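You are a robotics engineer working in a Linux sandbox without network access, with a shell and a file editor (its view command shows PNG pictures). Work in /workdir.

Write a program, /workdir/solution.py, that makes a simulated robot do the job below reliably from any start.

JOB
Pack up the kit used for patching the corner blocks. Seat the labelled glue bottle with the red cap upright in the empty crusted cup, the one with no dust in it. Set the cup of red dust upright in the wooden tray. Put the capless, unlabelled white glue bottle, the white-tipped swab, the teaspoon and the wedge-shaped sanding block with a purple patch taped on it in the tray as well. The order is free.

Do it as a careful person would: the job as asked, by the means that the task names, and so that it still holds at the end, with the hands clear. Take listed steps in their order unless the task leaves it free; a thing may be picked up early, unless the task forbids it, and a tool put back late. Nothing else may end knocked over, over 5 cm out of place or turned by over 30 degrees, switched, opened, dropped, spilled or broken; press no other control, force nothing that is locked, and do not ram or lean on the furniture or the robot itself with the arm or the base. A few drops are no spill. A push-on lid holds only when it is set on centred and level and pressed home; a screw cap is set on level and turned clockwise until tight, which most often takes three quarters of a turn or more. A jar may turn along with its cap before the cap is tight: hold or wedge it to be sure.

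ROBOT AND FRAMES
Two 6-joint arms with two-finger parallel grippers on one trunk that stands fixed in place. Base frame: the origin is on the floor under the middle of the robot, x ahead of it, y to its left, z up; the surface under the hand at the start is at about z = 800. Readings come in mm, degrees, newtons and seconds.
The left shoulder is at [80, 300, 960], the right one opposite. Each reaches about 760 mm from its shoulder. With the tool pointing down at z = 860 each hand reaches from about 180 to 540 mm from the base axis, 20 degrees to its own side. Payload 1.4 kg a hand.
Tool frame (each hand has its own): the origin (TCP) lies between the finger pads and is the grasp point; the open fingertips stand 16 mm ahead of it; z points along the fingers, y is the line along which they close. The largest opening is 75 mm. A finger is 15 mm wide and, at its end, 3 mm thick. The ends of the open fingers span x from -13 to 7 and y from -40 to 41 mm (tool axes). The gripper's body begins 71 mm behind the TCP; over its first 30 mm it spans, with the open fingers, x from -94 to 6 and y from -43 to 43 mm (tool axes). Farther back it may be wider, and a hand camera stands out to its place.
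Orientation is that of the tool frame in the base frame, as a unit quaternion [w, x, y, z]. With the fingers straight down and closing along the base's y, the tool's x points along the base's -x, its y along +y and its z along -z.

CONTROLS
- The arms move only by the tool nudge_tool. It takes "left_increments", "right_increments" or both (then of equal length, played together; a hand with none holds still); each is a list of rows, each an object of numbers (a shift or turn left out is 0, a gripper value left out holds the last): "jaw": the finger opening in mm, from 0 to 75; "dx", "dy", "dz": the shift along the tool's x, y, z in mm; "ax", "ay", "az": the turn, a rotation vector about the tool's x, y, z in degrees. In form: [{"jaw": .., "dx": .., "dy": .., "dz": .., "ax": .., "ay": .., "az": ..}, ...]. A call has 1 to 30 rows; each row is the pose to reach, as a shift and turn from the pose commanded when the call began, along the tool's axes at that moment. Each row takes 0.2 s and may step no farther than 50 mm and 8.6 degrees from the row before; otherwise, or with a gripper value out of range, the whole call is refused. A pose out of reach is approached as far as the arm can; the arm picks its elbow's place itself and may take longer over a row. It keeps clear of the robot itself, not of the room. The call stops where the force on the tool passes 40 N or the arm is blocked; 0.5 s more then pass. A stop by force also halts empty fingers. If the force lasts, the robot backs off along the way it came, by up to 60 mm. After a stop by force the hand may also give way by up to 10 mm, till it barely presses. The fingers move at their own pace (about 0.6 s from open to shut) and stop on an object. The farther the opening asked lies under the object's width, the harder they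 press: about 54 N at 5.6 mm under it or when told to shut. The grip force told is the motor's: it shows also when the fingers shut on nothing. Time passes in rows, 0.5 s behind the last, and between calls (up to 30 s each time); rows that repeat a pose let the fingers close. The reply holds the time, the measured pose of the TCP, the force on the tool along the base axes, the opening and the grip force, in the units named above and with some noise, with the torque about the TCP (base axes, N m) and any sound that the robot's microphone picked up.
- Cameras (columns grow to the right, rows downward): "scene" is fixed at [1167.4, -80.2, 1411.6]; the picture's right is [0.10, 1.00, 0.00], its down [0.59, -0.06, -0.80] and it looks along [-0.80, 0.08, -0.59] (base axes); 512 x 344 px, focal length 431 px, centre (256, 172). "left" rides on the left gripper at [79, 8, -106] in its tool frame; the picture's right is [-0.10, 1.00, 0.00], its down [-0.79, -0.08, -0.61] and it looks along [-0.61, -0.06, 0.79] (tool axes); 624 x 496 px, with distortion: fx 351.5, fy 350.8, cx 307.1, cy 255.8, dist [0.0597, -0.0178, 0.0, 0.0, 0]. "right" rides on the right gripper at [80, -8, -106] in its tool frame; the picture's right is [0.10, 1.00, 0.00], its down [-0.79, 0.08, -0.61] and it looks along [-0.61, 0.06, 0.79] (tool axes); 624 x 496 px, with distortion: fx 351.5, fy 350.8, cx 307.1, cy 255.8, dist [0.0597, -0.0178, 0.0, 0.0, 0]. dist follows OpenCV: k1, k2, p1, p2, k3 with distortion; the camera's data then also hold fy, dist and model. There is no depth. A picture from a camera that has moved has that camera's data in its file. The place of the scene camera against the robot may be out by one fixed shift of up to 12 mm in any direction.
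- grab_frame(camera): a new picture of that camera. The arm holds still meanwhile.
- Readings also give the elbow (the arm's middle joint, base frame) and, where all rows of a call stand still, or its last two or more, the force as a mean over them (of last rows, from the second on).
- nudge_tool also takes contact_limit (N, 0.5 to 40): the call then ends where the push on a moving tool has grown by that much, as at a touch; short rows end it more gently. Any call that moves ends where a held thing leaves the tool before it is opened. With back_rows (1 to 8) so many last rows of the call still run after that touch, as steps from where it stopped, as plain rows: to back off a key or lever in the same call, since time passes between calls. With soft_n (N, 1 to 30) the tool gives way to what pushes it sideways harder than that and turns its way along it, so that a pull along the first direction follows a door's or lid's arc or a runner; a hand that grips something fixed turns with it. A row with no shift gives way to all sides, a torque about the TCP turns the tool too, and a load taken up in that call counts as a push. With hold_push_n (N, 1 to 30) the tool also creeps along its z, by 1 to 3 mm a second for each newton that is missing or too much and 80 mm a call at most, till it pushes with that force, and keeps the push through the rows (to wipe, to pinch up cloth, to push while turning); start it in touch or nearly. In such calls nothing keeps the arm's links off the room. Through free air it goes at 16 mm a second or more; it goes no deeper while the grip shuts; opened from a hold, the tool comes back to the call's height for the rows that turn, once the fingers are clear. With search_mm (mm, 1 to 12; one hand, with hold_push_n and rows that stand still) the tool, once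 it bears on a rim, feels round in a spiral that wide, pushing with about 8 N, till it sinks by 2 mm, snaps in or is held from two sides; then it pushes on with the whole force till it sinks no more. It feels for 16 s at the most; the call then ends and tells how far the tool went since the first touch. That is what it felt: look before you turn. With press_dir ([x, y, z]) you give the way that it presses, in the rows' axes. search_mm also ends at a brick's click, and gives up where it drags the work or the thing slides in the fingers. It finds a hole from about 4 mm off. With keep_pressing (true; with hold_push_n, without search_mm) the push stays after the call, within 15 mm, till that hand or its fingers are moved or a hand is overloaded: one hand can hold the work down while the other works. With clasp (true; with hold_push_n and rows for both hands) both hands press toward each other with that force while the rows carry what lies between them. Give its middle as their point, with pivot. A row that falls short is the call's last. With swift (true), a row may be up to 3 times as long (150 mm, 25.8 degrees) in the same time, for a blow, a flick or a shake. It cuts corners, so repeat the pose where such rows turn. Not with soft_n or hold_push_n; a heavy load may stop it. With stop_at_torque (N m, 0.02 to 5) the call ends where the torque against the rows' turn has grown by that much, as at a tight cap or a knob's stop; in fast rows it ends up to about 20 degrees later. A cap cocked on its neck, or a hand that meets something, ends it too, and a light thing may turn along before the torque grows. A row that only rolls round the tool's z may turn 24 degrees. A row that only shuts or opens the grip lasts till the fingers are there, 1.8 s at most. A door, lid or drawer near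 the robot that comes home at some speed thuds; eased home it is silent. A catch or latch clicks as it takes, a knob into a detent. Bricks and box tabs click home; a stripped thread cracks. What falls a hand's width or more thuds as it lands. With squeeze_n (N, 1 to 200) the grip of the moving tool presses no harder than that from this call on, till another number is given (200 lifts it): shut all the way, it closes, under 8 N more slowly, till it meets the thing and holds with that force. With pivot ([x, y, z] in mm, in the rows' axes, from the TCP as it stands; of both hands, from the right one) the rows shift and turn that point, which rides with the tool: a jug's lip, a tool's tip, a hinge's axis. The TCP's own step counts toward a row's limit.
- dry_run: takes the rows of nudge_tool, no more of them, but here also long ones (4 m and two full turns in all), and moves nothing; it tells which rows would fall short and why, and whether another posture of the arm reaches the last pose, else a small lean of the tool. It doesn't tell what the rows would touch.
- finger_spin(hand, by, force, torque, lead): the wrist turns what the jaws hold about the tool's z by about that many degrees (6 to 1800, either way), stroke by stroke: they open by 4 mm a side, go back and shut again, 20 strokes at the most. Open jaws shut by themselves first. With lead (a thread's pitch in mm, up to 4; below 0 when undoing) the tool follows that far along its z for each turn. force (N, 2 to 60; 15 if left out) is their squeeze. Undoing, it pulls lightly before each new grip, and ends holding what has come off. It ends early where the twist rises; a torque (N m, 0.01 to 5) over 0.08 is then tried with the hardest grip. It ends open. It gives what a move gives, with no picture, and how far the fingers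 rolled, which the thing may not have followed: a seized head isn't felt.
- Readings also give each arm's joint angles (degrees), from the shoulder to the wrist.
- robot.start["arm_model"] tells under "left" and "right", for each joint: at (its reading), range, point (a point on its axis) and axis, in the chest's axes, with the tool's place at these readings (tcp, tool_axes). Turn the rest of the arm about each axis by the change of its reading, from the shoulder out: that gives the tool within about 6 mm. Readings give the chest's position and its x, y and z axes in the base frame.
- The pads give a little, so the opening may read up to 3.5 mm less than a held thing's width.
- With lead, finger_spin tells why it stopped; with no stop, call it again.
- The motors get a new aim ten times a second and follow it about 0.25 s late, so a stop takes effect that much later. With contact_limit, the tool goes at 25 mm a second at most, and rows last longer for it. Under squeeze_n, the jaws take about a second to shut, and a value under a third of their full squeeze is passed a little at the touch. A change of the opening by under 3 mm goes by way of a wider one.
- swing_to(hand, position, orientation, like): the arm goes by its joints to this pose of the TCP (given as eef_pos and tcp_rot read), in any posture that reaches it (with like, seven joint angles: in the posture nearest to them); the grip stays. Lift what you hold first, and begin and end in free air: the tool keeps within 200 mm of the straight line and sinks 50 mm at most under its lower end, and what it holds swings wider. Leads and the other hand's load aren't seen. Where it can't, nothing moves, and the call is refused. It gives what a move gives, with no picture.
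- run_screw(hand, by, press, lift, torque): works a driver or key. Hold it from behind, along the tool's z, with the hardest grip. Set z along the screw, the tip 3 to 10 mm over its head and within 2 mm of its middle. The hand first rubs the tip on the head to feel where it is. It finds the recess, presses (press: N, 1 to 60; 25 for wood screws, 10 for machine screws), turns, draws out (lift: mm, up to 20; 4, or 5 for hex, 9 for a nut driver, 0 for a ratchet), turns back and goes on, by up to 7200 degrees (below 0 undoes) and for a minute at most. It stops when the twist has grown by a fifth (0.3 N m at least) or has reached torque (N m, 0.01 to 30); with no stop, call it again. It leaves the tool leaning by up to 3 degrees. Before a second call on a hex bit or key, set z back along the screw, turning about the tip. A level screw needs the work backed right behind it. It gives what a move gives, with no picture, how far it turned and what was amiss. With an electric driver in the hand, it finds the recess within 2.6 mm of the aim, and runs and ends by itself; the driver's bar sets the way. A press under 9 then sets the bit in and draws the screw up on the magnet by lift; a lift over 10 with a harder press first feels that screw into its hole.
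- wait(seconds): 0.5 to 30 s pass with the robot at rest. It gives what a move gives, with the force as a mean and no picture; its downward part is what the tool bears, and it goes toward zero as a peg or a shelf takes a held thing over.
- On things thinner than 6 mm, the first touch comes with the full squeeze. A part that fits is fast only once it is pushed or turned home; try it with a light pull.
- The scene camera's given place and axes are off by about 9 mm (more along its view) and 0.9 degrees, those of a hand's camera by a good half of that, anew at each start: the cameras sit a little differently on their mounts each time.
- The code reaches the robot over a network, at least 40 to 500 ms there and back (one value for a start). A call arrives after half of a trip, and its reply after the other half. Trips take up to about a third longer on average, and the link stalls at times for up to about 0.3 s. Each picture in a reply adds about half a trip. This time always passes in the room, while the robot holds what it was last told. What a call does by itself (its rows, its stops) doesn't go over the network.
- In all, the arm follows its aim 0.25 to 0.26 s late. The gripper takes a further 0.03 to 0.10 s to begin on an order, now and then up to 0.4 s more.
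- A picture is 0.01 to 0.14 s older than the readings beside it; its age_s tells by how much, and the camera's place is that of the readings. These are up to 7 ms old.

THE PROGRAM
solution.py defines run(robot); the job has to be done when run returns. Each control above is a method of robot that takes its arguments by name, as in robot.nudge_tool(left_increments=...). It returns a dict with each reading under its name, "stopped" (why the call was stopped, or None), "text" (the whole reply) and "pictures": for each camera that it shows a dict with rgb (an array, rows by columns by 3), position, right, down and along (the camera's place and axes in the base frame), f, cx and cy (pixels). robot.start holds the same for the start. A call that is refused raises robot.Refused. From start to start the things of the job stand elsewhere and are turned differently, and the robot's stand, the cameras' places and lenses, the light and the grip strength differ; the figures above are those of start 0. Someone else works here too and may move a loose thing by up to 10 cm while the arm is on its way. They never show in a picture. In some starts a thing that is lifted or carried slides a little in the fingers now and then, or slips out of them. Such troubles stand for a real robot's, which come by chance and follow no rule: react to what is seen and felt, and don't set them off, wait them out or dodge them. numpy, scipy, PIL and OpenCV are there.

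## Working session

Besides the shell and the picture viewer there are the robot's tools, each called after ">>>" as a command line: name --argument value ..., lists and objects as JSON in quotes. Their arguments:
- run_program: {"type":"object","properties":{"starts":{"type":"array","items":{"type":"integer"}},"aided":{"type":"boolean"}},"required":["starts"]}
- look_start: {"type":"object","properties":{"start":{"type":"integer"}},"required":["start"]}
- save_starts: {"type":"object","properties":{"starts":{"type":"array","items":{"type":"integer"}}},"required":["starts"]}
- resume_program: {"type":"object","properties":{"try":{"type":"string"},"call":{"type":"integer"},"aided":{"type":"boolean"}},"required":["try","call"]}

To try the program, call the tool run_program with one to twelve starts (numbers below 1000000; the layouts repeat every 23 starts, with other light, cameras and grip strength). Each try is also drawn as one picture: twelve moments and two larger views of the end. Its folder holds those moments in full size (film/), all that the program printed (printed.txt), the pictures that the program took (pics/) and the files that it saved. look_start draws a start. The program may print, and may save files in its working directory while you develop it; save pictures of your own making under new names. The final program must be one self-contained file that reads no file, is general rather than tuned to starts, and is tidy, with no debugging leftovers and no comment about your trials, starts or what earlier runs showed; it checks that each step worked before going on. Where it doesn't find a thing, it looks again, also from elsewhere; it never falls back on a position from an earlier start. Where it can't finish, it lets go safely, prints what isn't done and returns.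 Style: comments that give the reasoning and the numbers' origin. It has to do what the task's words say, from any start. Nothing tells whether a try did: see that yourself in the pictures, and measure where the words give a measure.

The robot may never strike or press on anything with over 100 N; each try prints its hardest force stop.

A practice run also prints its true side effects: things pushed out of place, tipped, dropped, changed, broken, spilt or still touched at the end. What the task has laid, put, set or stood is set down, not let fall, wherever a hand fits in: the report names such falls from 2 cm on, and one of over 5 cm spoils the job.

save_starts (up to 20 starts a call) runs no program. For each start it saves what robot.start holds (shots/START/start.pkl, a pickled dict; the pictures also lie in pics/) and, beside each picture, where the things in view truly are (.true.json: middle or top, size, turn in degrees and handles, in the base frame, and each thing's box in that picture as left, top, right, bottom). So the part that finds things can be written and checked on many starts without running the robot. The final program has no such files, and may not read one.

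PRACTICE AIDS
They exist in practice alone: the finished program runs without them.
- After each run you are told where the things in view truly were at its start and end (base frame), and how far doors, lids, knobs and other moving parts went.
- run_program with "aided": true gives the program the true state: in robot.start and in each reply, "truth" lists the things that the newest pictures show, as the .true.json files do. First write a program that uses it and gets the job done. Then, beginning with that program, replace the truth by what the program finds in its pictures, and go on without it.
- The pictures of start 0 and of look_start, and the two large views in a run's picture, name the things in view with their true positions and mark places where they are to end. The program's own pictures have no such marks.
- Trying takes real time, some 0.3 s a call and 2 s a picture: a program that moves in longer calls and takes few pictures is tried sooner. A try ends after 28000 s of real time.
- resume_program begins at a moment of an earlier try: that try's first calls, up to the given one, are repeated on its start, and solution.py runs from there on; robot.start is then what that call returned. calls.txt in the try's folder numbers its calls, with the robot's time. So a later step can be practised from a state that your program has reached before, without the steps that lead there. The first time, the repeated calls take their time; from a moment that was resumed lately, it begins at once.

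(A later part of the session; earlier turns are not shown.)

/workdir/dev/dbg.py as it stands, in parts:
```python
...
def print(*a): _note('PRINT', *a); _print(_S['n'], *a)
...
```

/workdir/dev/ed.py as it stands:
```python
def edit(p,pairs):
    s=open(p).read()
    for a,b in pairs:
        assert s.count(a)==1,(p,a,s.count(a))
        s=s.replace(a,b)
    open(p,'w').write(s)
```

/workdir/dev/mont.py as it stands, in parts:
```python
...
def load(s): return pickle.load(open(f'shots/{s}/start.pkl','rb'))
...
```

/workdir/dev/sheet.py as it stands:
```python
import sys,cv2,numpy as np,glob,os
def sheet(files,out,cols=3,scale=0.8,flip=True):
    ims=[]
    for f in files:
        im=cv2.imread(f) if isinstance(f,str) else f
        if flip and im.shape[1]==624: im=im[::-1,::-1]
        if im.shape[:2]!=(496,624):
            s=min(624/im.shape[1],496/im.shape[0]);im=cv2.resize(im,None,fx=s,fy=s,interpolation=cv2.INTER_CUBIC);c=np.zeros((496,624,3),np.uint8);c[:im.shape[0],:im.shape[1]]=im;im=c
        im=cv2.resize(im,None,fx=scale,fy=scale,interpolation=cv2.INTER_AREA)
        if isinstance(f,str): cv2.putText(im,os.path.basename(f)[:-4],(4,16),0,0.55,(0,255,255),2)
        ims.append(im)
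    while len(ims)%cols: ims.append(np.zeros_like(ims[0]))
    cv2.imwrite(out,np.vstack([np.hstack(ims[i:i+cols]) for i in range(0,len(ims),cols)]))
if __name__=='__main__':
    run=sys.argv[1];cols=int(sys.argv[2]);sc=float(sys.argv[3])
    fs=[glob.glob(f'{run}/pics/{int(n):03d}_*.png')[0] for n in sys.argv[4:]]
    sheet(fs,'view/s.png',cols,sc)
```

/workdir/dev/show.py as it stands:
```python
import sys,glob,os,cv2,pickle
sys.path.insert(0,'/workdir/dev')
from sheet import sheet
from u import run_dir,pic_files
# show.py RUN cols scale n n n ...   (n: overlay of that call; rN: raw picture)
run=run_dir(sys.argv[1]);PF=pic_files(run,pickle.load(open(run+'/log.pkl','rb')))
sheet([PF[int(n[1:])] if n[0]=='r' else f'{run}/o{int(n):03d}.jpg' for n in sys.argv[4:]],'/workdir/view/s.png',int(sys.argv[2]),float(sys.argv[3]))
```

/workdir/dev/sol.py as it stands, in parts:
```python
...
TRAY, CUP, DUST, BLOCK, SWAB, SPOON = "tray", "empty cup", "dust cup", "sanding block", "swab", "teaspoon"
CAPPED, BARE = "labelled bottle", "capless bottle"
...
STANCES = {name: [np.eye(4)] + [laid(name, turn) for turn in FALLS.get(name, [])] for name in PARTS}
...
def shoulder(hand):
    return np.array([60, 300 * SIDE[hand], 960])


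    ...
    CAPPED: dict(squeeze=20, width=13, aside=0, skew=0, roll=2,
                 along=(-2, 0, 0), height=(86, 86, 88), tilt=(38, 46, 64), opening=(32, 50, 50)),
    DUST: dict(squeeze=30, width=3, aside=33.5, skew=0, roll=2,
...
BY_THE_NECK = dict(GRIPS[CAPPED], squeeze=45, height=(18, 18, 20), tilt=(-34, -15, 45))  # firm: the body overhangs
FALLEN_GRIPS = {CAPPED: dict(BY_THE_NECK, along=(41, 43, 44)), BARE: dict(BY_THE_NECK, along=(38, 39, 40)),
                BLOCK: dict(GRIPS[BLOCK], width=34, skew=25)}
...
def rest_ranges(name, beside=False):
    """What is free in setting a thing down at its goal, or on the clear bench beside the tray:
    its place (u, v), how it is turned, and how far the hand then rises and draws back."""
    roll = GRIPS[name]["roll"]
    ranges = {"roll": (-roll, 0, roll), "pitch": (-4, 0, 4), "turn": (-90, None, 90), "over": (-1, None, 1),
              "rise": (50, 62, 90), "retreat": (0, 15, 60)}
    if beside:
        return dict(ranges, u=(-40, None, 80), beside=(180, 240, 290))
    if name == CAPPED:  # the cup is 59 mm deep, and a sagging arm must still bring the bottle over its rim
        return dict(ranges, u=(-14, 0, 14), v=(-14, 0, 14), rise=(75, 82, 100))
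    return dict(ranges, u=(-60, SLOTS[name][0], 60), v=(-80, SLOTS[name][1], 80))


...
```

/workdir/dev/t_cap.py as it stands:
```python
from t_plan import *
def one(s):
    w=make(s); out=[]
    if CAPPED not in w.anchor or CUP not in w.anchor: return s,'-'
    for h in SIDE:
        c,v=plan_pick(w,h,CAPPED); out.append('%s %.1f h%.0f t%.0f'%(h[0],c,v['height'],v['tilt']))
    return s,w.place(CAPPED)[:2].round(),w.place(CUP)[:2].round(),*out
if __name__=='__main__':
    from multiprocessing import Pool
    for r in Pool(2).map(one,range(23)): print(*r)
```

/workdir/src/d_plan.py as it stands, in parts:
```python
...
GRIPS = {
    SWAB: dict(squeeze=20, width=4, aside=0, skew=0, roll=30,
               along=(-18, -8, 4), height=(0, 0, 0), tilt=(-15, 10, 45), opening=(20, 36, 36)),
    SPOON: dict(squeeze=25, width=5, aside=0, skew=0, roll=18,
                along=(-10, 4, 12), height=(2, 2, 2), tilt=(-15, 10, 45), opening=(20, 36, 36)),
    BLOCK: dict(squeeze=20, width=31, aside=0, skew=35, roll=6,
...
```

View /workdir/view/s.png

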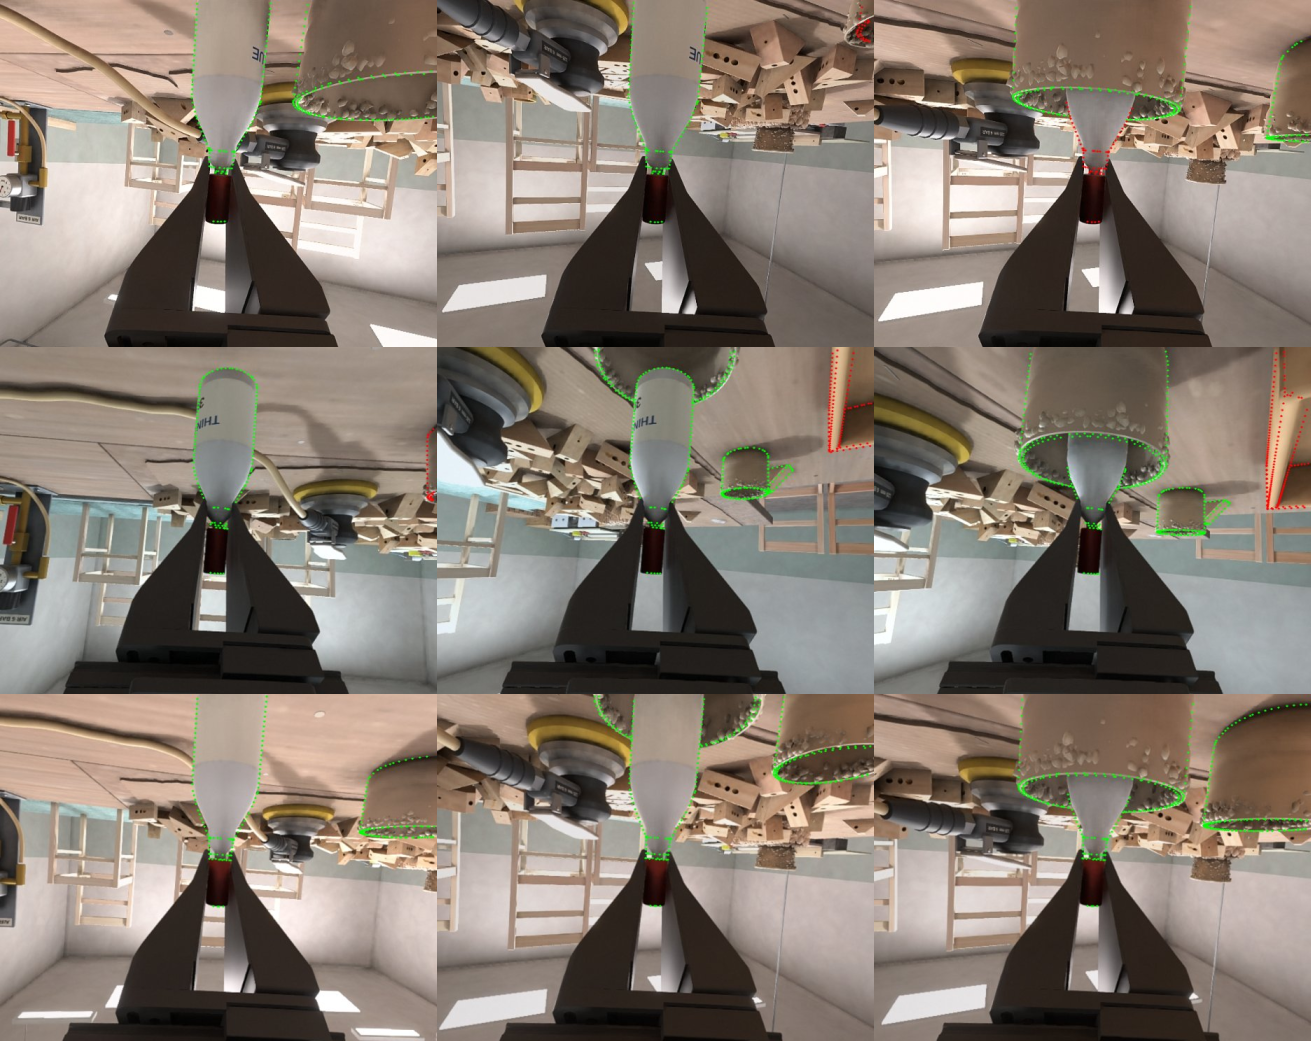

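```bash
cd /workdir && cat runs/016_start80/printed.txt runs/016_start82/printed.txt; python3 - <<'E'
import sys; sys.path.insert(0,'dev')
from ed import edit
edit('src/d_plan.py',[
("""    if name == CAPPED:  # the cup is 59 mm deep, and a sagging arm must still bring the bottle over its rim
        return dict(ranges, u=(-14, 0, 14), v=(-14, 0, 14), rise=(75, 82, 100))
""","""    if name == CAPPED:  # it comes in over the cup's rim (59 mm), but low enough for the hand's camera to see that
        return dict(ranges, u=(-14, 0, 14), v=(-14, 0, 14), rise=(64, 70, 90))
"""),
("""along=(-2, 0, 0), height=(86, 86, 88), tilt=(38, 46, 64), opening=(32, 50, 50)),""",
 """along=(-2, 0, 0), height=(82, 83, 85), tilt=(40, 48, 64), opening=(32, 50, 50)),"""),
("""CAPPED: dict(BY_THE_NECK, along=(41, 43, 44))""","""CAPPED: dict(BY_THE_NECK, along=(38, 39, 40))"""),
])
E
sed -n 1,40p src/d_plan.py; python3 - <<'E'
import sys; sys.path.insert(0,'/workdir/dev')
from sol import *
print(STANCES[CAPPED][1].round(1), STANCES[BARE][1].round(1))
E
```

```text
Setback: the right arm was stopped: stopped in row 6 (right hand): the held thing left the tool; the commanded pose is now the measured one.
Setback: the labelled bottle slid down in the fingers.
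Setback: the teaspoon is not where it was seen.
Setback: the labelled bottle slid down in the fingers.


# ---------------------------------------------------------------- planning
# Plans are found by trying many at once and adding up what speaks against each. A cost of
# about 1 is a near miss or an awkward posture; from HOPELESS on something would touch.
HOPELESS = 9
RELEASE = 11  # mm by which the fingers open to let go: clear of the thing, and still of its neighbours
# Each thing is held near its balance or above it. The labelled bottle is taken by its neck, since the
# cup leaves no room beside its body and its cap is only pushed on: the fingers' lower edges, 7 mm under
# the TCP, must cross the neck (72 to 81 mm up) while their tips pass over the shoulder. The dust cup is
# about as wide as the jaws open, so it is pinched by its wall.
#   squeeze  N: many times the thing's weight, and least on the open bottle, which could ooze
#   width    what the fingers close on; aside: how far from the thing's axis
#   skew     how far off square the fingers may come, since the closing pads turn the thing
#   roll     how far it may be turned about its length when let go, since it then settles by itself
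# and as (least, best, most):
#   along, height  the TCP's place on the thing
#   tilt     how far the fingers lean along the thing, for reach and to keep the wrist off tall things
#   opening  on the way in: wide for a safe approach, narrow between neighbours
GRIPS = {
    SWAB: dict(squeeze=20, width=4, aside=0, skew=0, roll=30,
               along=(-18, -8, 4), height=(0, 0, 0), tilt=(-15, 10, 45), opening=(20, 36, 36)),
    SPOON: dict(squeeze=25, width=5, aside=0, skew=0, roll=18,
                along=(-10, 4, 12), height=(2, 2, 2), tilt=(-15, 10, 45), opening=(20, 36, 36)),
    BLOCK: dict(squeeze=20, width=31, aside=0, skew=35, roll=6,
                along=(-5, 0, 5), height=(18, 21, 27), tilt=(-15, 20, 55), opening=(46, 60, 72)),
    BARE: dict(squeeze=15, width=33, aside=0, skew=0, roll=2,
               along=(0, 0, 0), height=(36, 42, 46), tilt=(25, 38, 55), opening=(48, 62, 62)),
    CAPPED: dict(squeeze=20, width=13, aside=0, skew=0, roll=2,
                 along=(-2, 0, 0), height=(82, 83, 85), tilt=(40, 48, 64), opening=(32, 50, 50)),
    DUST: dict(squeeze=30, width=3, aside=33.5, skew=0, roll=2,
               along=(-8, -2, 2), height=(52, 54, 60), tilt=(10, 30, 64), opening=(16, 26, 26)),
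}
# A lying bottle is taken by its neck, with the fingers leaning back so that they can stand it up.
# Where they can't get at it so, it is first taken by its body and laid down beside the tray.
BY_THE_BODY = dict(GRIPS[BARE], skew=30,
                   along=(-24, -8, 0), height=(18, 18, 24), tilt=(-15, 15, 45), opening=(43, 58, 62))
BY_THE_NECK = dict(GRIPS[CAPPED], squeeze=45, height=(18, 18, 20), tilt=(-34, -15, 45))  # firm: the body overhangs
FALLEN_GRIPS = {CAPPED: dict(BY_THE_NECK, along=(38, 39, 40)), BARE: dict(BY_THE_NECK, along=(38, 39, 40)),
                BLOCK: dict(GRIPS[BLOCK], width=34, skew=25)}
[[  0.    0.    1.  -41.5]
 [  0.    1.    0.    0. ]
 [ -1.    0.    0.   16.4]
 [  0.    0.    0.    1. ]] [[  0.    0.    1.  -41.5]
 [  0.    1.    0.    0. ]
 [ -1.    0.    0.   16.4]
 [  0.    0.    0.    1. ]]
```

```bash
cd /workdir && python3 - <<'E'
import sys; sys.path.insert(0,'dev')
from ed import edit
edit('src/d_plan.py',[
("""# cup leaves no room beside its body and its cap is only pushed on: the fingers' lower edges, 7 mm under
# the TCP, must cross the neck (72 to 81 mm up) while their tips pass over the shoulder. The dust cup is
# about as wide as the jaws open, so it is pinched by its wall.
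""","""# cup leaves no room beside its body and its cap is only pushed on: the lower edges of the leaning fingers,
# 9 mm under the TCP, cross the neck about 74 mm up, while their tips pass over the shoulder. The dust cup
# is about as wide as the jaws open, so it is pinched by its wall.
"""),
("""BY_THE_NECK = dict(GRIPS[CAPPED], squeeze=45, height=(18, 18, 20), tilt=(-34, -15, 45))  # firm: the body overhangs
FALLEN_GRIPS = {CAPPED: dict(BY_THE_NECK, along=(38, 39, 40)), BARE: dict(BY_THE_NECK, along=(38, 39, 40)),
                BLOCK: dict(GRIPS[BLOCK], width=34, skew=25)}
""","""BY_THE_NECK = dict(GRIPS[CAPPED], squeeze=45,  # firm, since the body overhangs
                   along=(38, 39, 41), height=(18, 18, 20), tilt=(-34, -15, 45))
FALLEN_GRIPS = {CAPPED: BY_THE_NECK, BARE: BY_THE_NECK, BLOCK: dict(GRIPS[BLOCK], width=34, skew=25)}
"""),
])
E
python3 build.py dbg && python3 dev/t_cap.py | cut -c1-100 | awk '{print $1,$(NF-3),$(NF-2),$(NF-1),$NF}' | tr '\n' ';' ; echo; python3 dev/t_dry.py 2>&1 | cut -c1-60 | tr '\n' ';' ; echo; python3 dev/t_fall.py L 20 2>&1 | tail -25 | cut -c1-200; cat dev/drop.py | tail -40
```

```text
0 r 0.2 h83 t56;1 r 0.0 h83 t48;2 r 0.2 h83 t56;3 r 0.0 h83 t48;4 r 0.0 h83 t48;5 r 0.0 h83 t48;6 r 0.0 h83 t48;7 r 0.0 h83 t49;8 r 0.0 h83 t48;9 r 0.0 h83 t48;10 r 0.0 h83 t48;11 r 0.0 h83 t49;12 r 0.0 h83 t51;13 r 0.2 h83 t56;14 r 0.0 h83 t52;15 r 0.1 h83 t53;16 r 0.0 h83 t48;17 r 0.0 h83 t48;18 r 0.1 h83 t53;19 r 0.1 h83 t53;20 r 0.0 h83 t51;21 r 0.0 h83 t48;22 r 0.0 h83 t49;
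0 [(38, 'B', '-', 61, 'l'), (42, 'B', '-', 48, 'l'), (45, 'B;1 [(22, 'L', 'S', 30, 'r'), (42, 'B', '-', 46, 'l'), (48, 'S;2 [(36, 'L', 'S', 59, 'r'), (47, 'C', 'D', 51, 'l'), (55, 'B;3 [(39, 'L', 'S', 131, 'r'), (63, 'B', '-', 96, 'l'), (71, ';4 [(32, 'L', 'S', 55, 'r'), (37, 'B', '-', 46, 'l'), (55, 'B;5 [(33, 'L', 'S', 58, 'r'), (45, 'B', '-', 49, 'l'), (50, 'B;6 [(21, 'B', 'K', 44, 'l'), (60, 'B', '-', 68, 'l'), (87, 'B;7 [(41, 'L', 'W', 45, 'r'), (70, 'L', 'D', 74, 'l'), (71, 'S;8 [(39, 'L', 'S', 143, 'r'), (42, 'B', 'K', 52, 'l'), (45, ';9 [(40, 'B', 'D', 84, 'l'), (71, 'B', '-', 107, 'l'), (83, ';10 [(53, 'B', '-', 62, 'l'), (57, 'C', 'D', 60, 'l'), (58, ';11 [(49, 'C', 'D', 55, 'l'), (56, 'B', '-', 69, 'l'), (62, ';12 [(25, 'L', 'W', 49, 'r'), (33, 'L', 'S', 122, 'r'), (57, ;13 [(11, 'C', 'L', 13, 'r'), (68, 'B', '-', 84, 'l'), (88, ';14 [(26, 'L', 'W', 28, 'r'), (49, 'B', '-', 56, 'l'), (71, ';15 [(25, 'L', 'S', 81, 'r'), (33, 'B', 'K', 40, 'l'), (37, ';16 [(37, 'B', '-', 48, 'l'), (44, 'B', 'K', 54, 'l'), (53, ';17 [(56, 'C', 'S', 127, 'r'), (62, 'B', '-', 120, 'l'), (79,;18 [(28, 'C', 'D', 31, 'r'), (34, 'L', 'W', 36, 'r'), (38, ';19 [(27, 'B', '-', 30, 'l'), (42, 'B', 'D', 56, 'l'), (47, ';20 [(38, 'L', 'S', 46, 'r'), (46, 'B', '-', 76, 'l'), (47, ';21 [(40, 'B', 'K', 48, 'l'), (62, 'B', '-', 85, 'l'), (65, ';22 [(32, 'L', 'W', 37, 'r'), (38, 'L', 'S', 78, 'r'), (41, ';
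L   0 [ 643. -141.  800.] dir   98 r gap  7 direct 459.7 t-34 l | beside 15.0 t45 turn -90
L  13 [754. -97. 800.] dir  158 r gap  4 direct 295.4 t-34 r | beside 263.0 t45 turn -89
L 18 20
    cv2.imwrite('o%03d.jpg' % _S['n'], im, [cv2.IMWRITE_JPEG_QUALITY, 85])
def _moved(tag):
    def f(r, arm, goal, *a, **k):
        g = goal[-1] if tag == 'glide' else goal; p = arm.world.pose(arm.hand); L = _S['last']
        _note(' ', tag, arm.hand[0], g[:3, 3].round(), 'err', p[:3, 3] - g[:3, 3], 'lag', (arm.aim - arm.world.joints[arm.hand]), 'Fz', L[arm.hand + '_force'][2], 'op', L[arm.hand + '_opening'])
    return f
def _fmt(v): return ' '.join('%s=%.0f' % (k, x) for k, x in v.items())
_wrap(Arm, 'settle', _moved('settle')); _wrap(World, 'aim', _aim); _wrap(World, 'look', _look); _wrap(Arm, 'glide', _moved('glide'))
_wrap(Arm, 'grip', lambda r, arm, jaw, *a, **k: _note('  grip', round(jaw), "->", arm.world.opening[arm.hand], _S['last'][arm.hand + '_grip_force']))
_wrap(None, 'plan_pick', lambda r, w, h, n, *a, **k: _note('PICK', h[0], n, '%.1f' % r[0], _fmt(r[1])))
_wrap(None, 'plan_rest', lambda r, w, h, n, *a, **k: _note('REST', h[0], n, '%.1f' % r[0], _fmt(r[-1])))
_wrap(None, 'plan_travel', lambda r, *a, **k: r[0] > 3 and _note('  travel cost %.1f' % r[0]))
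_wrap(World, 'stand', lambda r, w, n, *a, **k: _note('  stand', n, w.place(n).round(), [i for i, l in enumerate(STANCES[n]) if l is w.anchor[n]]))
import copy
_SNAP, _snap0 = [], World.snap
def _snap(w, cam):
    _SNAP.append((_S['n'] + 1, cam, copy.deepcopy({k: v for k, v in w.__dict__.items() if k != 'robot'}))); return _snap0(w, cam)
World.snap = _snap
_wrap(World, 'relocate', lambda r, w, n, *a, **k: _note('  RELOCATE', n))
_run, _print = run, print
def print(*a): _note('PRINT', *a); _print(_S['n'], *a)
def run(robot):
    t = time.process_time()
    try: _run(_Proxy(robot))
    except Exception: _note(traceback.format_exc()); _print(traceback.format_exc()[-600:])
    _note('cpu', round(time.process_time() - t), 'clock', _S['last']['clock'])
    open('notes.txt', 'w').write('\n'.join(_TXT) + '\n'); pickle.dump(_LOG, open('log.pkl', 'wb')); pickle.dump(_SNAP, open('snap.pkl', 'wb'))

# ---- practice only: let things fall on the way, to exercise the recovery
_DROP, _send, _r = {CAPPED: 20, BARE: 20, BLOCK: 30, SPOON: 10, SWAB: 0}, Arm.send, np.random.default_rng(int(time.time()))
def _sab(arm, aims, jaw=None, **k):
    name = arm.world.held(arm.hand)
    if name in _DROP and len(aims) > 14:
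        tilt = _DROP.pop(name); n = int(len(aims) * _r.uniform(0.2, 0.45)); _send(arm, aims[:n], jaw, **k); _note('DROP', name)
        if tilt:
            p = to_polar(arm.hand, arm.world.pose(arm.hand)); p[5] += tilt if p[5] < 45 else 15; p[4] += _r.choice([-1, 1]) * (35 if name == BLOCK else 15); p[2] += 25; p[1] = min(p[1], 470)
            with contextlib.suppress(Setback): arm.glide([from_polar(arm.hand, p)])
        arm.grip(75); arm.grip(75); arm.grip(0); raise Setback('dropped for practice')
    return _send(arm, aims, jaw, **k)
Arm.send = _sab
```

>>> run_program --starts '[13,19,94,9,17,0,82,15]' --aided true

```text
start 13: the program ran to its end; ended at 508 s after 166 calls; force stops 0; side effects: none; picture: runs/026_start13/film.png
truly, at the start (base frame, mm): labelled thin-glue bottle middle [689.0, -155.0, 852.0], turned 163.0 degrees; bottle cup top [690.0, -82.0, 803.0], turned -90.0 degrees; taped sanding block middle [555.0, 195.0, 818.0], turned 50.0 degrees; wooden tray top [520.0, 20.0, 808.0], turned -92.0 degrees; red dust cup middle [680.0, 97.0, 832.0], turned 78.0 degrees; bare thin-glue bottle middle [530.0, 286.0, 852.0], turned -98.0 degrees; teaspoon middle [492.0, -340.0, 807.0], turned 38.0 degrees; glue swab middle [487.0, -191.0, 804.0], turned -177.0 degrees; wooden tray middle [520.0, 20.0, 825.0], turned -90.0 degrees; nozzle cap middle [689.0, -155.0, 895.0], turned 163.0 degrees; bottle cup middle [690.0, -80.0, 831.0], turned -90.0 degrees
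truly, at the end (base frame, mm): labelled thin-glue bottle middle [685.0, -85.0, 856.0], turned -165.0 degrees; bottle cup top [690.0, -82.0, 803.0], turned -90.0 degrees; taped sanding block middle [542.0, 58.0, 826.0], turned -64.0 degrees; wooden tray top [520.0, 20.0, 808.0], turned -92.0 degrees; red dust cup middle [555.0, -32.0, 840.0], turned 43.0 degrees; bare thin-glue bottle middle [566.0, 84.0, 860.0], turned -61.0 degrees; teaspoon middle [498.0, 32.0, 815.0], turned 96.0 degrees; glue swab middle [474.0, 18.0, 812.0], turned -83.0 degrees
truly, parts that move: sander lever turns from 0 (shut) to 9 (open) degrees: -0 at the start, -0 to -0 on the way, -0 at the end; sander pad turns from 0 (shut) to 360 (open) degrees: 0 at the start, 0 to 0 on the way, 0 at the end
39 Setback: the right arm was stopped: stopped in row 7 (right hand): the held thing left the tool; the commanded pose is now the measured one.
48 Setback: the teaspoon is not where it was seen.

start 19: the program ran to its end; ended at 553 s after 182 calls; force stops 0; side effects: spare thin glue/cap was pushed out of place; spare thin glue/cap came off; picture: runs/026_start19/film.png
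truly, at the start (base frame, mm): labelled thin-glue bottle middle [687.0, -226.0, 852.0], turned 173.0 degrees; bottle cup top [690.0, -132.0, 803.0], turned -90.0 degrees; taped sanding block middle [530.0, 236.0, 818.0], turned 179.0 degrees; wooden tray top [520.0, -30.0, 808.0], turned -92.0 degrees; red dust cup middle [672.0, 158.0, 832.0], turned 118.0 degrees; bare thin-glue bottle middle [503.0, 112.0, 852.0], turned 102.0 degrees; teaspoon middle [527.0, -388.0, 807.0], turned 36.0 degrees; glue swab middle [478.0, -196.0, 804.0], turned -14.0 degrees; nozzle cap middle [687.0, -226.0, 895.0], turned 173.0 degrees; wooden tray middle [520.0, -30.0, 825.0], turned -90.0 degrees; bottle cup middle [690.0, -130.0, 831.0], turned -90.0 degrees
truly, at the end (base frame, mm): labelled thin-glue bottle middle [685.0, -225.0, 852.0], turned 172.0 degrees; bottle cup top [690.0, -132.0, 803.0], turned -90.0 degrees; taped sanding block middle [534.0, 15.0, 826.0], turned 90.0 degrees; wooden tray top [520.0, -30.0, 808.0], turned -92.0 degrees; red dust cup middle [554.0, -77.0, 840.0], turned 76.0 degrees; bare thin-glue bottle middle [571.0, 23.0, 860.0], turned 169.0 degrees; teaspoon middle [498.0, -22.0, 815.0], turned 97.0 degrees; glue swab middle [474.0, -32.0, 812.0], turned 96.0 degrees
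truly, parts that move: sander lever turns from 0 (shut) to 9 (open) degrees: -0 at the start, -0 to -0 on the way, -0 at the end; sander pad turns from 0 (shut) to 360 (open) degrees: 0 at the start, 0 to 0 on the way, 0 at the end
64 Setback: the labelled bottle was not seen sitting well in the fingers.
68 Setback: the labelled bottle is not where it was seen.
72 Setback: the labelled bottle is not where it was seen.
76 Setback: the labelled bottle is not where it was seen.
80 Setback: the labelled bottle is not where it was seen.
157 Setback: the labelled bottle is not where it was seen.
161 Setback: the labelled bottle is not where it was seen.
165 Setback: the labelled bottle is not where it was seen.
169 Setback: the labelled bottle is not where it was seen.
174 Setback: the labelled bottle is not where it was seen.
182 Not done: the labelled bottle was not seen in the empty cup.

start 94: the program ran to its end; ended at 462 s after 146 calls; force stops 0; side effects: none; picture: runs/026_start94/film.png
truly, at the start (base frame, mm): labelled thin-glue bottle middle [589.0, -285.0, 852.0], turned 139.0 degrees; taped sanding block middle [708.0, 164.0, 818.0], turned -165.0 degrees; wooden tray top [520.0, 20.0, 808.0], turned -92.0 degrees; red dust cup middle [697.0, 46.0, 832.0], turned -44.0 degrees; bare thin-glue bottle middle [585.0, 259.0, 852.0], turned -126.0 degrees; teaspoon middle [456.0, -331.0, 807.0], turned -180.0 degrees; glue swab middle [545.0, -191.0, 804.0], turned -21.0 degrees; nozzle cap middle [589.0, -285.0, 895.0], turned 139.0 degrees; wooden tray middle [520.0, 20.0, 825.0], turned -90.0 degrees; bottle cup middle [690.0, -80.0, 831.0], turned -90.0 degrees
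truly, at the end (base frame, mm): labelled thin-glue bottle middle [684.0, -83.0, 856.0], turned 155.0 degrees; bottle cup top [690.0, -82.0, 803.0], turned -90.0 degrees; taped sanding block middle [538.0, 61.0, 826.0], turned 99.0 degrees; wooden tray top [520.0, 20.0, 808.0], turned -92.0 degrees; red dust cup middle [553.0, -20.0, 840.0], turned -22.0 degrees; bare thin-glue bottle middle [568.0, 83.0, 860.0], turned -151.0 degrees; teaspoon middle [499.0, 31.0, 815.0], turned -86.0 degrees; glue swab middle [474.0, 22.0, 812.0], turned 97.0 degrees
truly, parts that move: sander lever turns from 0 (shut) to 9 (open) degrees: -0 at the start, -0 to -0 on the way, -0 at the end; sander pad turns from 0 (shut) to 360 (open) degrees: 0 at the start, 0 to 0 on the way, 0 at the end
31 Setback: the teaspoon is not where it was seen.

start 9: the program ran to its end; ended at 470 s after 147 calls; force stops 0; side effects: none; picture: runs/026_start9/film.png
truly, at the start (base frame, mm): labelled thin-glue bottle middle [532.0, -307.0, 852.0], turned -15.0 degrees; taped sanding block middle [596.0, 300.0, 818.0], turned -165.0 degrees; wooden tray top [420.0, 20.0, 808.0], turned -92.0 degrees; red dust cup middle [613.0, 210.0, 832.0], turned 75.0 degrees; bare thin-glue bottle middle [411.0, 207.0, 852.0], turned -17.0 degrees; teaspoon middle [350.0, -278.0, 807.0], turned 51.0 degrees; glue swab middle [433.0, -292.0, 804.0], turned -82.0 degrees; wooden tray middle [420.0, 20.0, 825.0], turned -90.0 degrees; nozzle cap middle [532.0, -307.0, 895.0], turned -15.0 degrees; corner block middle [738.0, 256.0, 819.0], turned -142.0 degrees; corner block middle [762.0, 289.0, 819.0], turned 171.0 degrees; corner block middle [735.0, 137.0, 822.0], turned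 75.0 degrees; sander hose middle [698.0, -581.0, 821.0]; corner block middle [767.0, 177.0, 826.0], turned 127.0 degrees; corner block middle [798.0, 255.0, 822.0], turned -102.0 degrees; bottle cup middle [590.0, -80.0, 831.0], turned -90.0 degrees
truly, at the end (base frame, mm): labelled thin-glue bottle middle [585.0, -80.0, 856.0], turned 4.0 degrees; bottle cup top [590.0, -82.0, 803.0], turned -90.0 degrees; taped sanding block middle [442.0, 56.0, 826.0], turned 117.0 degrees; wooden tray top [420.0, 20.0, 808.0], turned -92.0 degrees; red dust cup middle [451.0, -35.0, 840.0], turned 18.0 degrees; bare thin-glue bottle middle [466.0, 82.0, 860.0], turned 23.0 degrees; teaspoon middle [396.0, 29.0, 815.0], turned 98.0 degrees; glue swab middle [369.0, 15.0, 812.0], turned -84.0 degrees
truly, parts that move: sander lever turns from 0 (shut) to 9 (open) degrees: -0 at the start, -0 to -0 on the way, -0 at the end; sander pad turns from 0 (shut) to 360 (open) degrees: 0 at the start, 0 to 0 on the way, 0 at the end
97 Setback: the sanding block is not where it was seen.

start 17: the program ran to its end; ended at 410 s after 139 calls; force stops 0; side effects: none; picture: runs/026_start17/film.png
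truly, at the start (base frame, mm): labelled thin-glue bottle middle [507.0, -348.0, 852.0], turned 25.0 degrees; taped sanding block middle [545.0, 275.0, 818.0], turned 120.0 degrees; wooden tray top [420.0, -30.0, 808.0], turned -92.0 degrees; red dust cup middle [584.0, 98.0, 832.0], turned 128.0 degrees; bare thin-glue bottle middle [401.0, 143.0, 852.0], turned 173.0 degrees; teaspoon middle [454.0, -286.0, 807.0], turned 177.0 degrees; glue swab middle [381.0, -192.0, 804.0], turned 16.0 degrees; nozzle cap middle [507.0, -348.0, 895.0], turned 25.0 degrees; wooden tray middle [420.0, -30.0, 825.0], turned -90.0 degrees; corner block middle [738.0, 206.0, 819.0], turned -142.0 degrees; corner block middle [762.0, 239.0, 819.0], turned 171.0 degrees; sander hose middle [698.0, -631.0, 821.0]; corner block middle [735.0, 87.0, 822.0], turned 75.0 degrees; corner block middle [767.0, 127.0, 826.0], turned 127.0 degrees; corner block middle [798.0, 205.0, 822.0], turned -102.0 degrees
truly, at the end (base frame, mm): labelled thin-glue bottle middle [587.0, -132.0, 856.0], turned 35.0 degrees; bottle cup top [590.0, -132.0, 803.0], turned -90.0 degrees; taped sanding block middle [435.0, 10.0, 826.0], turned 124.0 degrees; wooden tray top [420.0, -30.0, 808.0], turned -92.0 degrees; red dust cup middle [452.0, -82.0, 840.0], turned 62.0 degrees; bare thin-glue bottle middle [471.0, 31.0, 860.0], turned -150.0 degrees; teaspoon middle [392.0, -23.0, 815.0], turned -85.0 degrees; glue swab middle [365.0, -33.0, 812.0], turned 96.0 degrees
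truly, parts that move: sander lever turns from 0 (shut) to 9 (open) degrees: -0 at the start, -0 to -0 on the way, -0 at the end; sander pad turns from 0 (shut) to 360 (open) degrees: 0 at the start, 0 to 0 on the way, 0 at the end

start 0: the program ran to its end; ended at 445 s after 140 calls; force stops 0; side effects: none; picture: runs/026_start0/film.png
truly, at the start (base frame, mm): labelled thin-glue bottle middle [603.0, -251.0, 852.0], turned 167.0 degrees; taped sanding block middle [599.0, 236.0, 818.0], turned 110.0 degrees; wooden tray top [520.0, 20.0, 808.0], turned -92.0 degrees; red dust cup middle [752.0, 88.0, 832.0], turned -97.0 degrees; bare thin-glue bottle middle [502.0, 193.0, 852.0], turned -34.0 degrees; teaspoon middle [471.0, -130.0, 807.0], turned 7.0 degrees; glue swab middle [484.0, -178.0, 804.0], turned -1.0 degrees; nozzle cap middle [603.0, -251.0, 895.0], turned 167.0 degrees; wooden tray middle [520.0, 20.0, 825.0], turned -90.0 degrees; bottle cup middle [690.0, -80.0, 831.0], turned -90.0 degrees; corner block middle [838.0, 256.0, 819.0], turned -142.0 degrees
truly, at the end (base frame, mm): labelled thin-glue bottle middle [685.0, -82.0, 856.0], turned 178.0 degrees; taped sanding block middle [543.0, 58.0, 826.0], turned 129.0 degrees; wooden tray top [520.0, 20.0, 808.0], turned -92.0 degrees; red dust cup middle [551.0, -25.0, 840.0], turned -73.0 degrees; bare thin-glue bottle middle [565.0, 82.0, 860.0], turned -12.0 degrees; teaspoon middle [497.0, 28.0, 815.0], turned 97.0 degrees; glue swab middle [473.0, 20.0, 812.0], turned 96.0 degrees
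truly, parts that move: sander lever turns from 0 (shut) to 9 (open) degrees: -0 at the start, -0 to -0 on the way, -0 at the end; sander pad turns from 0 (shut) to 360 (open) degrees: 0 at the start, 0 to 0 on the way, 0 at the end

start 82: the program ran to its end; ended at 427 s after 141 calls; force stops 0; side effects: none; picture: runs/026_start82/film.png
truly, at the start (base frame, mm): labelled thin-glue bottle middle [689.0, -155.0, 852.0], turned 163.0 degrees; bottle cup top [690.0, -82.0, 803.0], turned -90.0 degrees; taped sanding block middle [555.0, 195.0, 818.0], turned 50.0 degrees; wooden tray top [520.0, 20.0, 808.0], turned -92.0 degrees; red dust cup middle [680.0, 97.0, 832.0], turned 78.0 degrees; bare thin-glue bottle middle [530.0, 286.0, 852.0], turned -98.0 degrees; teaspoon middle [492.0, -340.0, 807.0], turned 38.0 degrees; glue swab middle [487.0, -191.0, 804.0], turned -177.0 degrees; wooden tray middle [520.0, 20.0, 825.0], turned -90.0 degrees; nozzle cap middle [689.0, -155.0, 895.0], turned 163.0 degrees; bottle cup middle [690.0, -80.0, 831.0], turned -90.0 degrees
truly, at the end (base frame, mm): labelled thin-glue bottle middle [684.0, -82.0, 856.0], turned -167.0 degrees; bottle cup top [690.0, -82.0, 803.0], turned -90.0 degrees; taped sanding block middle [543.0, 57.0, 826.0], turned -67.0 degrees; wooden tray top [521.0, 21.0, 808.0], turned -92.0 degrees; red dust cup middle [555.0, -33.0, 840.0], turned 88.0 degrees; bare thin-glue bottle middle [570.0, 82.0, 860.0], turned -41.0 degrees; teaspoon middle [496.0, 30.0, 815.0], turned 94.0 degrees; glue swab middle [470.0, 16.0, 812.0], turned -83.0 degrees
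truly, parts that move: sander lever turns from 0 (shut) to 9 (open) degrees: -0 at the start, -0 to -0 on the way, -0 at the end; sander pad turns from 0 (shut) to 360 (open) degrees: 0 at the start, 0 to 0 on the way, 0 at the end

start 15: the program ran to its end; ended at 454 s after 150 calls; force stops 0; side effects: none; picture: runs/026_start15/film.png
truly, at the start (base frame, mm): labelled thin-glue bottle middle [589.0, -171.0, 852.0], turned 26.0 degrees; taped sanding block middle [520.0, 259.0, 818.0], turned -53.0 degrees; wooden tray top [520.0, -30.0, 808.0], turned -92.0 degrees; red dust cup middle [751.0, 85.0, 832.0], turned -71.0 degrees; bare thin-glue bottle middle [449.0, 107.0, 852.0], turned 98.0 degrees; teaspoon middle [557.0, -378.0, 807.0], turned 115.0 degrees; glue swab middle [472.0, -285.0, 803.0], turned 3.0 degrees; nozzle cap middle [589.0, -171.0, 895.0], turned 26.0 degrees; wooden tray middle [520.0, -30.0, 825.0], turned -90.0 degrees; bottle cup middle [690.0, -130.0, 831.0], turned -90.0 degrees
truly, at the end (base frame, mm): labelled thin-glue bottle middle [687.0, -132.0, 856.0], turned 28.0 degrees; bottle cup top [690.0, -132.0, 803.0], turned -90.0 degrees; taped sanding block middle [533.0, 14.0, 826.0], turned -73.0 degrees; wooden tray top [520.0, -30.0, 808.0], turned -92.0 degrees; red dust cup middle [550.0, -81.0, 840.0], turned -44.0 degrees; bare thin-glue bottle middle [564.0, 28.0, 860.0], turned -168.0 degrees; teaspoon middle [496.0, -19.0, 815.0], turned -87.0 degrees; glue swab middle [471.0, -33.0, 812.0], turned 96.0 degrees
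truly, parts that move: sander lever turns from 0 (shut) to 9 (open) degrees: -0 at the start, -0 to -0 on the way, -0 at the end; sander pad turns from 0 (shut) to 360 (open) degrees: 0 at the start, 0 to 0 on the way, 0 at the end
```

```bash
cd /workdir && R=$(ls runs | tail -1 | cut -c1-3); for d in runs/${R}_*; do echo == $d; awk '/PICK . labelled/{p=1} p&&/(PICK|settle|grip 0|L\*|stand labelled|RELOC|PRINT)/{print} /stand labelled/{if(p)exit}' $d/notes.txt | sed -E 's/ (opening|roll|lag)[= ].*//; s/corr [0-9.]+ [0-9.]+//' | cut -c1-110; done
```

```text
== runs/026_start0
 49 PICK r labelled bottle 0.2 along=0 height=83 tilt=56
 55   settle r [ 606. -255.  883.] err [ 0.3  0.8 -0.7]
 57   grip 0 -> 11.9 17.5
 59 look r  C0.56/8 D0.67/11 L*0.45/7(dz-0 tilt 1 vs 1)
 61 look r  C0.63/8 D0.60/11 L*0.40/9(dz-2 tilt 0 vs 1)
 63 look r  C0.58/8 D0.57/11 L*0.00/10(dz-1 tilt 0 vs 1)
 65   stand labelled bottle [691. -88. 803.] [0]
== runs/026_start13
 73 PICK r labelled bottle 0.3 along=0 height=83 tilt=56
 80   settle r [ 697. -159.  882.] err [ 1.9 -1.2  2.5]
 82   grip 0 -> 11.9 22.3
 84 look r  C0.65/9 L*0.38/8(dz-2 tilt 1 vs 1)
 86 look r  C0.64/10 L*0.36/11(dz-3 tilt 0 vs 0)
 88 look r  C0.63/9 D0.58/10 L*0.00/10(dz-2 tilt 1 vs 1)
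 90   stand labelled bottle [693. -88. 803.] [0]
== runs/026_start15
 58 PICK r labelled bottle 0.1 along=-0 height=83 tilt=54
 64   settle r [ 598. -174.  883.] err [-1.7  0.2 -3.3]
 66   grip 0 -> 12.8 15.1
 68 look r  C0.47/8 D0.58/8 L*0.38/10(dz-0 tilt 1 vs 0)
 70 look r  C0.57/8 D0.59/8 L*0.37/9(dz-1 tilt 1 vs 1)
 72 look r  C0.58/8 D0.51/8 L*0.00/9(dz-2 tilt 1 vs 1)
 74   stand labelled bottle [ 696. -135.  803.] [0]
== runs/026_start17
 49 PICK r labelled bottle 0.0 along=0 height=83 tilt=48
 55   settle r [ 500. -351.  883.] err [-0.8 -0.4 -1. ]
 57   grip 0 -> 14.3 16.4
 59 look r  L*0.45/8(dz0 tilt 0 vs 0)
 61 look r  C0.57/11 L*0.45/7(dz-2 tilt 1 vs 1)
 63 look r  C0.61/11 L*0.38/8(dz-2 tilt 1 vs 1)
 65   stand labelled bottle [ 582. -136.  803.] [0]
== runs/026_start19
 50 PICK r labelled bottle 0.0 along=-0 height=83 tilt=52
 56   settle r [ 681. -229.  883.] err [-0.7 -0.4  0.1]
 58   grip 0 -> 10.6 16.1
 60 look r  C0.64/9 L*0.00/30(dz25 tilt 0 vs 0)
 62   stand labelled bottle [ 687. -228.  800.] [0]
== runs/026_start82
 49 PICK r labelled bottle 0.3 along=-0 height=83 tilt=57
 55   settle r [ 700. -162.  883.] err [-0.1 -0.1  0.8]
 57   grip 0 -> 11.5 24.0
 59 look r  C0.64/14 L*0.43/15(dz-0 tilt 2 vs 2)
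 61 look r  C0.65/14 D0.63/15 L*0.39/15(dz-2 tilt 1 vs 1)
 63 look r  C0.59/14 D0.59/15 L*0.00/16(dz-2 tilt 0 vs 0)
 65   stand labelled bottle [698. -89. 803.] [0]
== runs/026_start9
 49 PICK r labelled bottle 0.0 along=-0 height=83 tilt=48
 55   settle r [ 530. -304.  882.] err [0.7 2.1 0.7]
 57   grip 0 -> 12.3 19.0
 59 look r  L*0.46/2(dz-1 tilt 2 vs 2)
 61 look r  C0.60/9 L*0.46/7(dz-3 tilt 1 vs 1)
 63 look r  C0.67/9 L*0.44/7(dz-3 tilt 1 vs 1)
 65   stand labelled bottle [581. -77. 803.] [0]
== runs/026_start94
 55 PICK r labelled bottle 0.1 along=-0 height=83 tilt=54
 61   settle r [ 582. -288.  883.] err [-0.3 -0.8 -0.2]
 63   grip 0 -> 11.9 17.9
 65 look r  C0.58/11 L*0.46/6(dz1 tilt 1 vs 2)
 67 look r  C0.63/10 D0.63/10 L*0.41/6(dz-2 tilt 1 vs 1)
 69 look r  C0.60/10 D0.61/11 L*0.00/6(dz-1 tilt 0 vs 0)
 71   stand labelled bottle [679. -85. 803.] [0]
```

```bash
cd /workdir && awk '$1>=54 && $1<=69' runs/026_start19/notes.txt | cut -c1-190; python3 - <<'E'
import pickle
L=pickle.load(open('runs/026_start19/log.pkl','rb'))
for i in range(56,64):
    n,k,r=L[i]
    print(i,n,r.get('clock'),r.get('right_eef_pos'),r.get('right_opening'),r.get('right_grip_force'),r.get('right_force'),[l for l in r.get('text','').split('\n') if 'heard' in l])
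    for t in r.get('truth') or []:
        if 'labelled' in t['name'] or 'cap' in t['name']: print('    ',t['name'],t.get('centre'),t.get('tilt'),t.get('foot_top_z'))
E
python3 dev/show.py 026_start19 2 1 r57 r60
```

```text
 54   glide r [ 672. -230.  907.] err [-1.9 -1.2 -0.8] lag [ 0.1  0.9 -0.8 -0.7  0.5 -0.1] Fz 0.3 op 49.0
 55 look r corr 0.8 0.1 C0.62/9 L0.55/7
 56   glide r [ 681. -229.  883.] err [-0.7 -0.4  0.1] lag [-0.   0.7 -0.3 -0.9  0.5  0.2] Fz 0.9 op 49.0
 56   settle r [ 681. -229.  883.] err [-0.7 -0.4  0.1] lag [-0.   0.7 -0.3 -0.9  0.5  0.2] Fz 0.9 op 49.0
 57 look r corr 0.4 0.1 C0.58/9 L0.48/7
 58   grip 0 -> 10.6 16.1
 59    !! None heard: pop
 59   glide r [ 670. -230.  914.] err [-0.  -0.3 -5.2] lag [ 0.  -1.1  0.2  0.9 -0.1 -0.3] Fz -0.4 op 10.4
 60 look r corr 0.7 0.2 C0.64/9 L*0.00/30(dz25 tilt 0 vs 0)
 61   glide r [ 681. -229.  881.] err [3.8 1.7 9.6] lag [-0.1  1.4  0.3  0.9 -0.3  0. ] Fz 3.0 op 10.4
 62   grip 21 -> 21.5 0.1
 62   stand labelled bottle [ 687. -228.  800.] [0]
 63   glide r [ 662. -232.  956.] err [ 0.3 -1.2 -1.8] lag [ 0.3 -1.1 -0.  -0.1 -0.3  0.2] Fz -0.7 op 21.5
 64   grip 75 -> 75.0 0.0
 64 PRINT Setback: the labelled bottle was not seen sitting well in the fingers.
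 65   glide r [ 497. -250.  990.] err [-0.2  0.2 -1.2] lag [ 0.   0.9 -1.1  0.7  0.1 -0.1] Fz -3.9 op 75.0
 66 look r corr 1.6 0.2 T0.76/6 C0.66/9 D0.65/8 L0.34/7 W0.72/4 S0.81/6
 66 PICK r labelled bottle 0.1 along=-0 height=83 tilt=52 opening=50 roll=0 pitch=-1 turn=1 over=-0 rise=69 retreat=15 u=-1 v=0 skew=0 heading=1 flip=-1 up=70 back=25
 67   glide r [ 655. -232.  953.] err [-1.5 -0.4 -1.2] lag [-0.2  0.9  0.3 -0.8  0.3  0. ] Fz 2.0 op 75.0
 68 look r corr 1.9 0.3 C0.60/9 L0.00/7
 68 PRINT Setback: the labelled bottle is not where it was seen.
 69   glide r [ 497. -249.  990.] err [ 0.9  0.5 -0.1] lag [ 0.   0.4  0.  -0.  -0.3  0.4] Fz -5.2 op 75.0
56 nudge_tool 159.5 [685.9, -225.2, 887.0] 49.0 0.2 [-5.9, -1.1, 0.9] []
     labelled thin-glue bottle [687.0, -226.0, 852.0] 0 [800.0, 904.0]
     nozzle cap [687.0, -226.0, 895.0] 0 [883.0, 907.0]
57 grab_frame None None None None None []
     labelled thin-glue bottle [687.0, -226.0, 852.0] 0 [800.0, 904.0]
     nozzle cap [687.0, -226.0, 895.0] 0 [883.0, 907.0]
58 nudge_tool 165.2 [688.8, -224.0, 889.8] 10.6 16.1 [-2.8, -0.5, 0.7] []
     labelled thin-glue bottle [687.0, -225.0, 852.0] 1 [800.0, 904.0]
     nozzle cap [687.0, -225.0, 895.0] 0 [883.0, 907.0]
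59 nudge_tool 167.0 [674.9, -226.6, 913.1] 10.4 25.9 [6.6, 0.7, -0.4] ['heard: pop']
     labelled thin-glue bottle [684.0, -224.0, 852.0] 1 [800.0, 905.0]
     nozzle cap [673.0, -227.0, 918.0] 1 [906.0, 930.0]
60 grab_frame None None None None None []
     labelled thin-glue bottle [685.0, -225.0, 852.0] 0 [800.0, 904.0]
     nozzle cap [673.0, -227.0, 918.0] 1 [906.0, 930.0]
61 nudge_tool 171.4 [689.8, -223.8, 895.5] 10.4 26.0 [4.2, 0.1, 3.0] []
     labelled thin-glue bottle [692.0, -225.0, 853.0] 7 [799.0, 907.0]
     nozzle cap [688.0, -226.0, 901.0] 1 [889.0, 913.0]
62 nudge_tool 172.6 [687.8, -225.7, 890.8] 21.5 0.1 [-1.4, -1.2, 1.6] []
     labelled thin-glue bottle [685.0, -225.0, 852.0] 0 [800.0, 904.0]
     nozzle cap [544.0, -187.0, 808.0] 82 [799.0, 817.0]
63 nudge_tool 175.4 [668.1, -228.9, 959.0] 21.5 0.1 [7.2, 0.9, -0.7] []
     labelled thin-glue bottle [685.0, -225.0, 852.0] 0 [800.0, 904.0]
     nozzle cap [547.0, -187.0, 806.0] 90 [798.0, 813.0]
```

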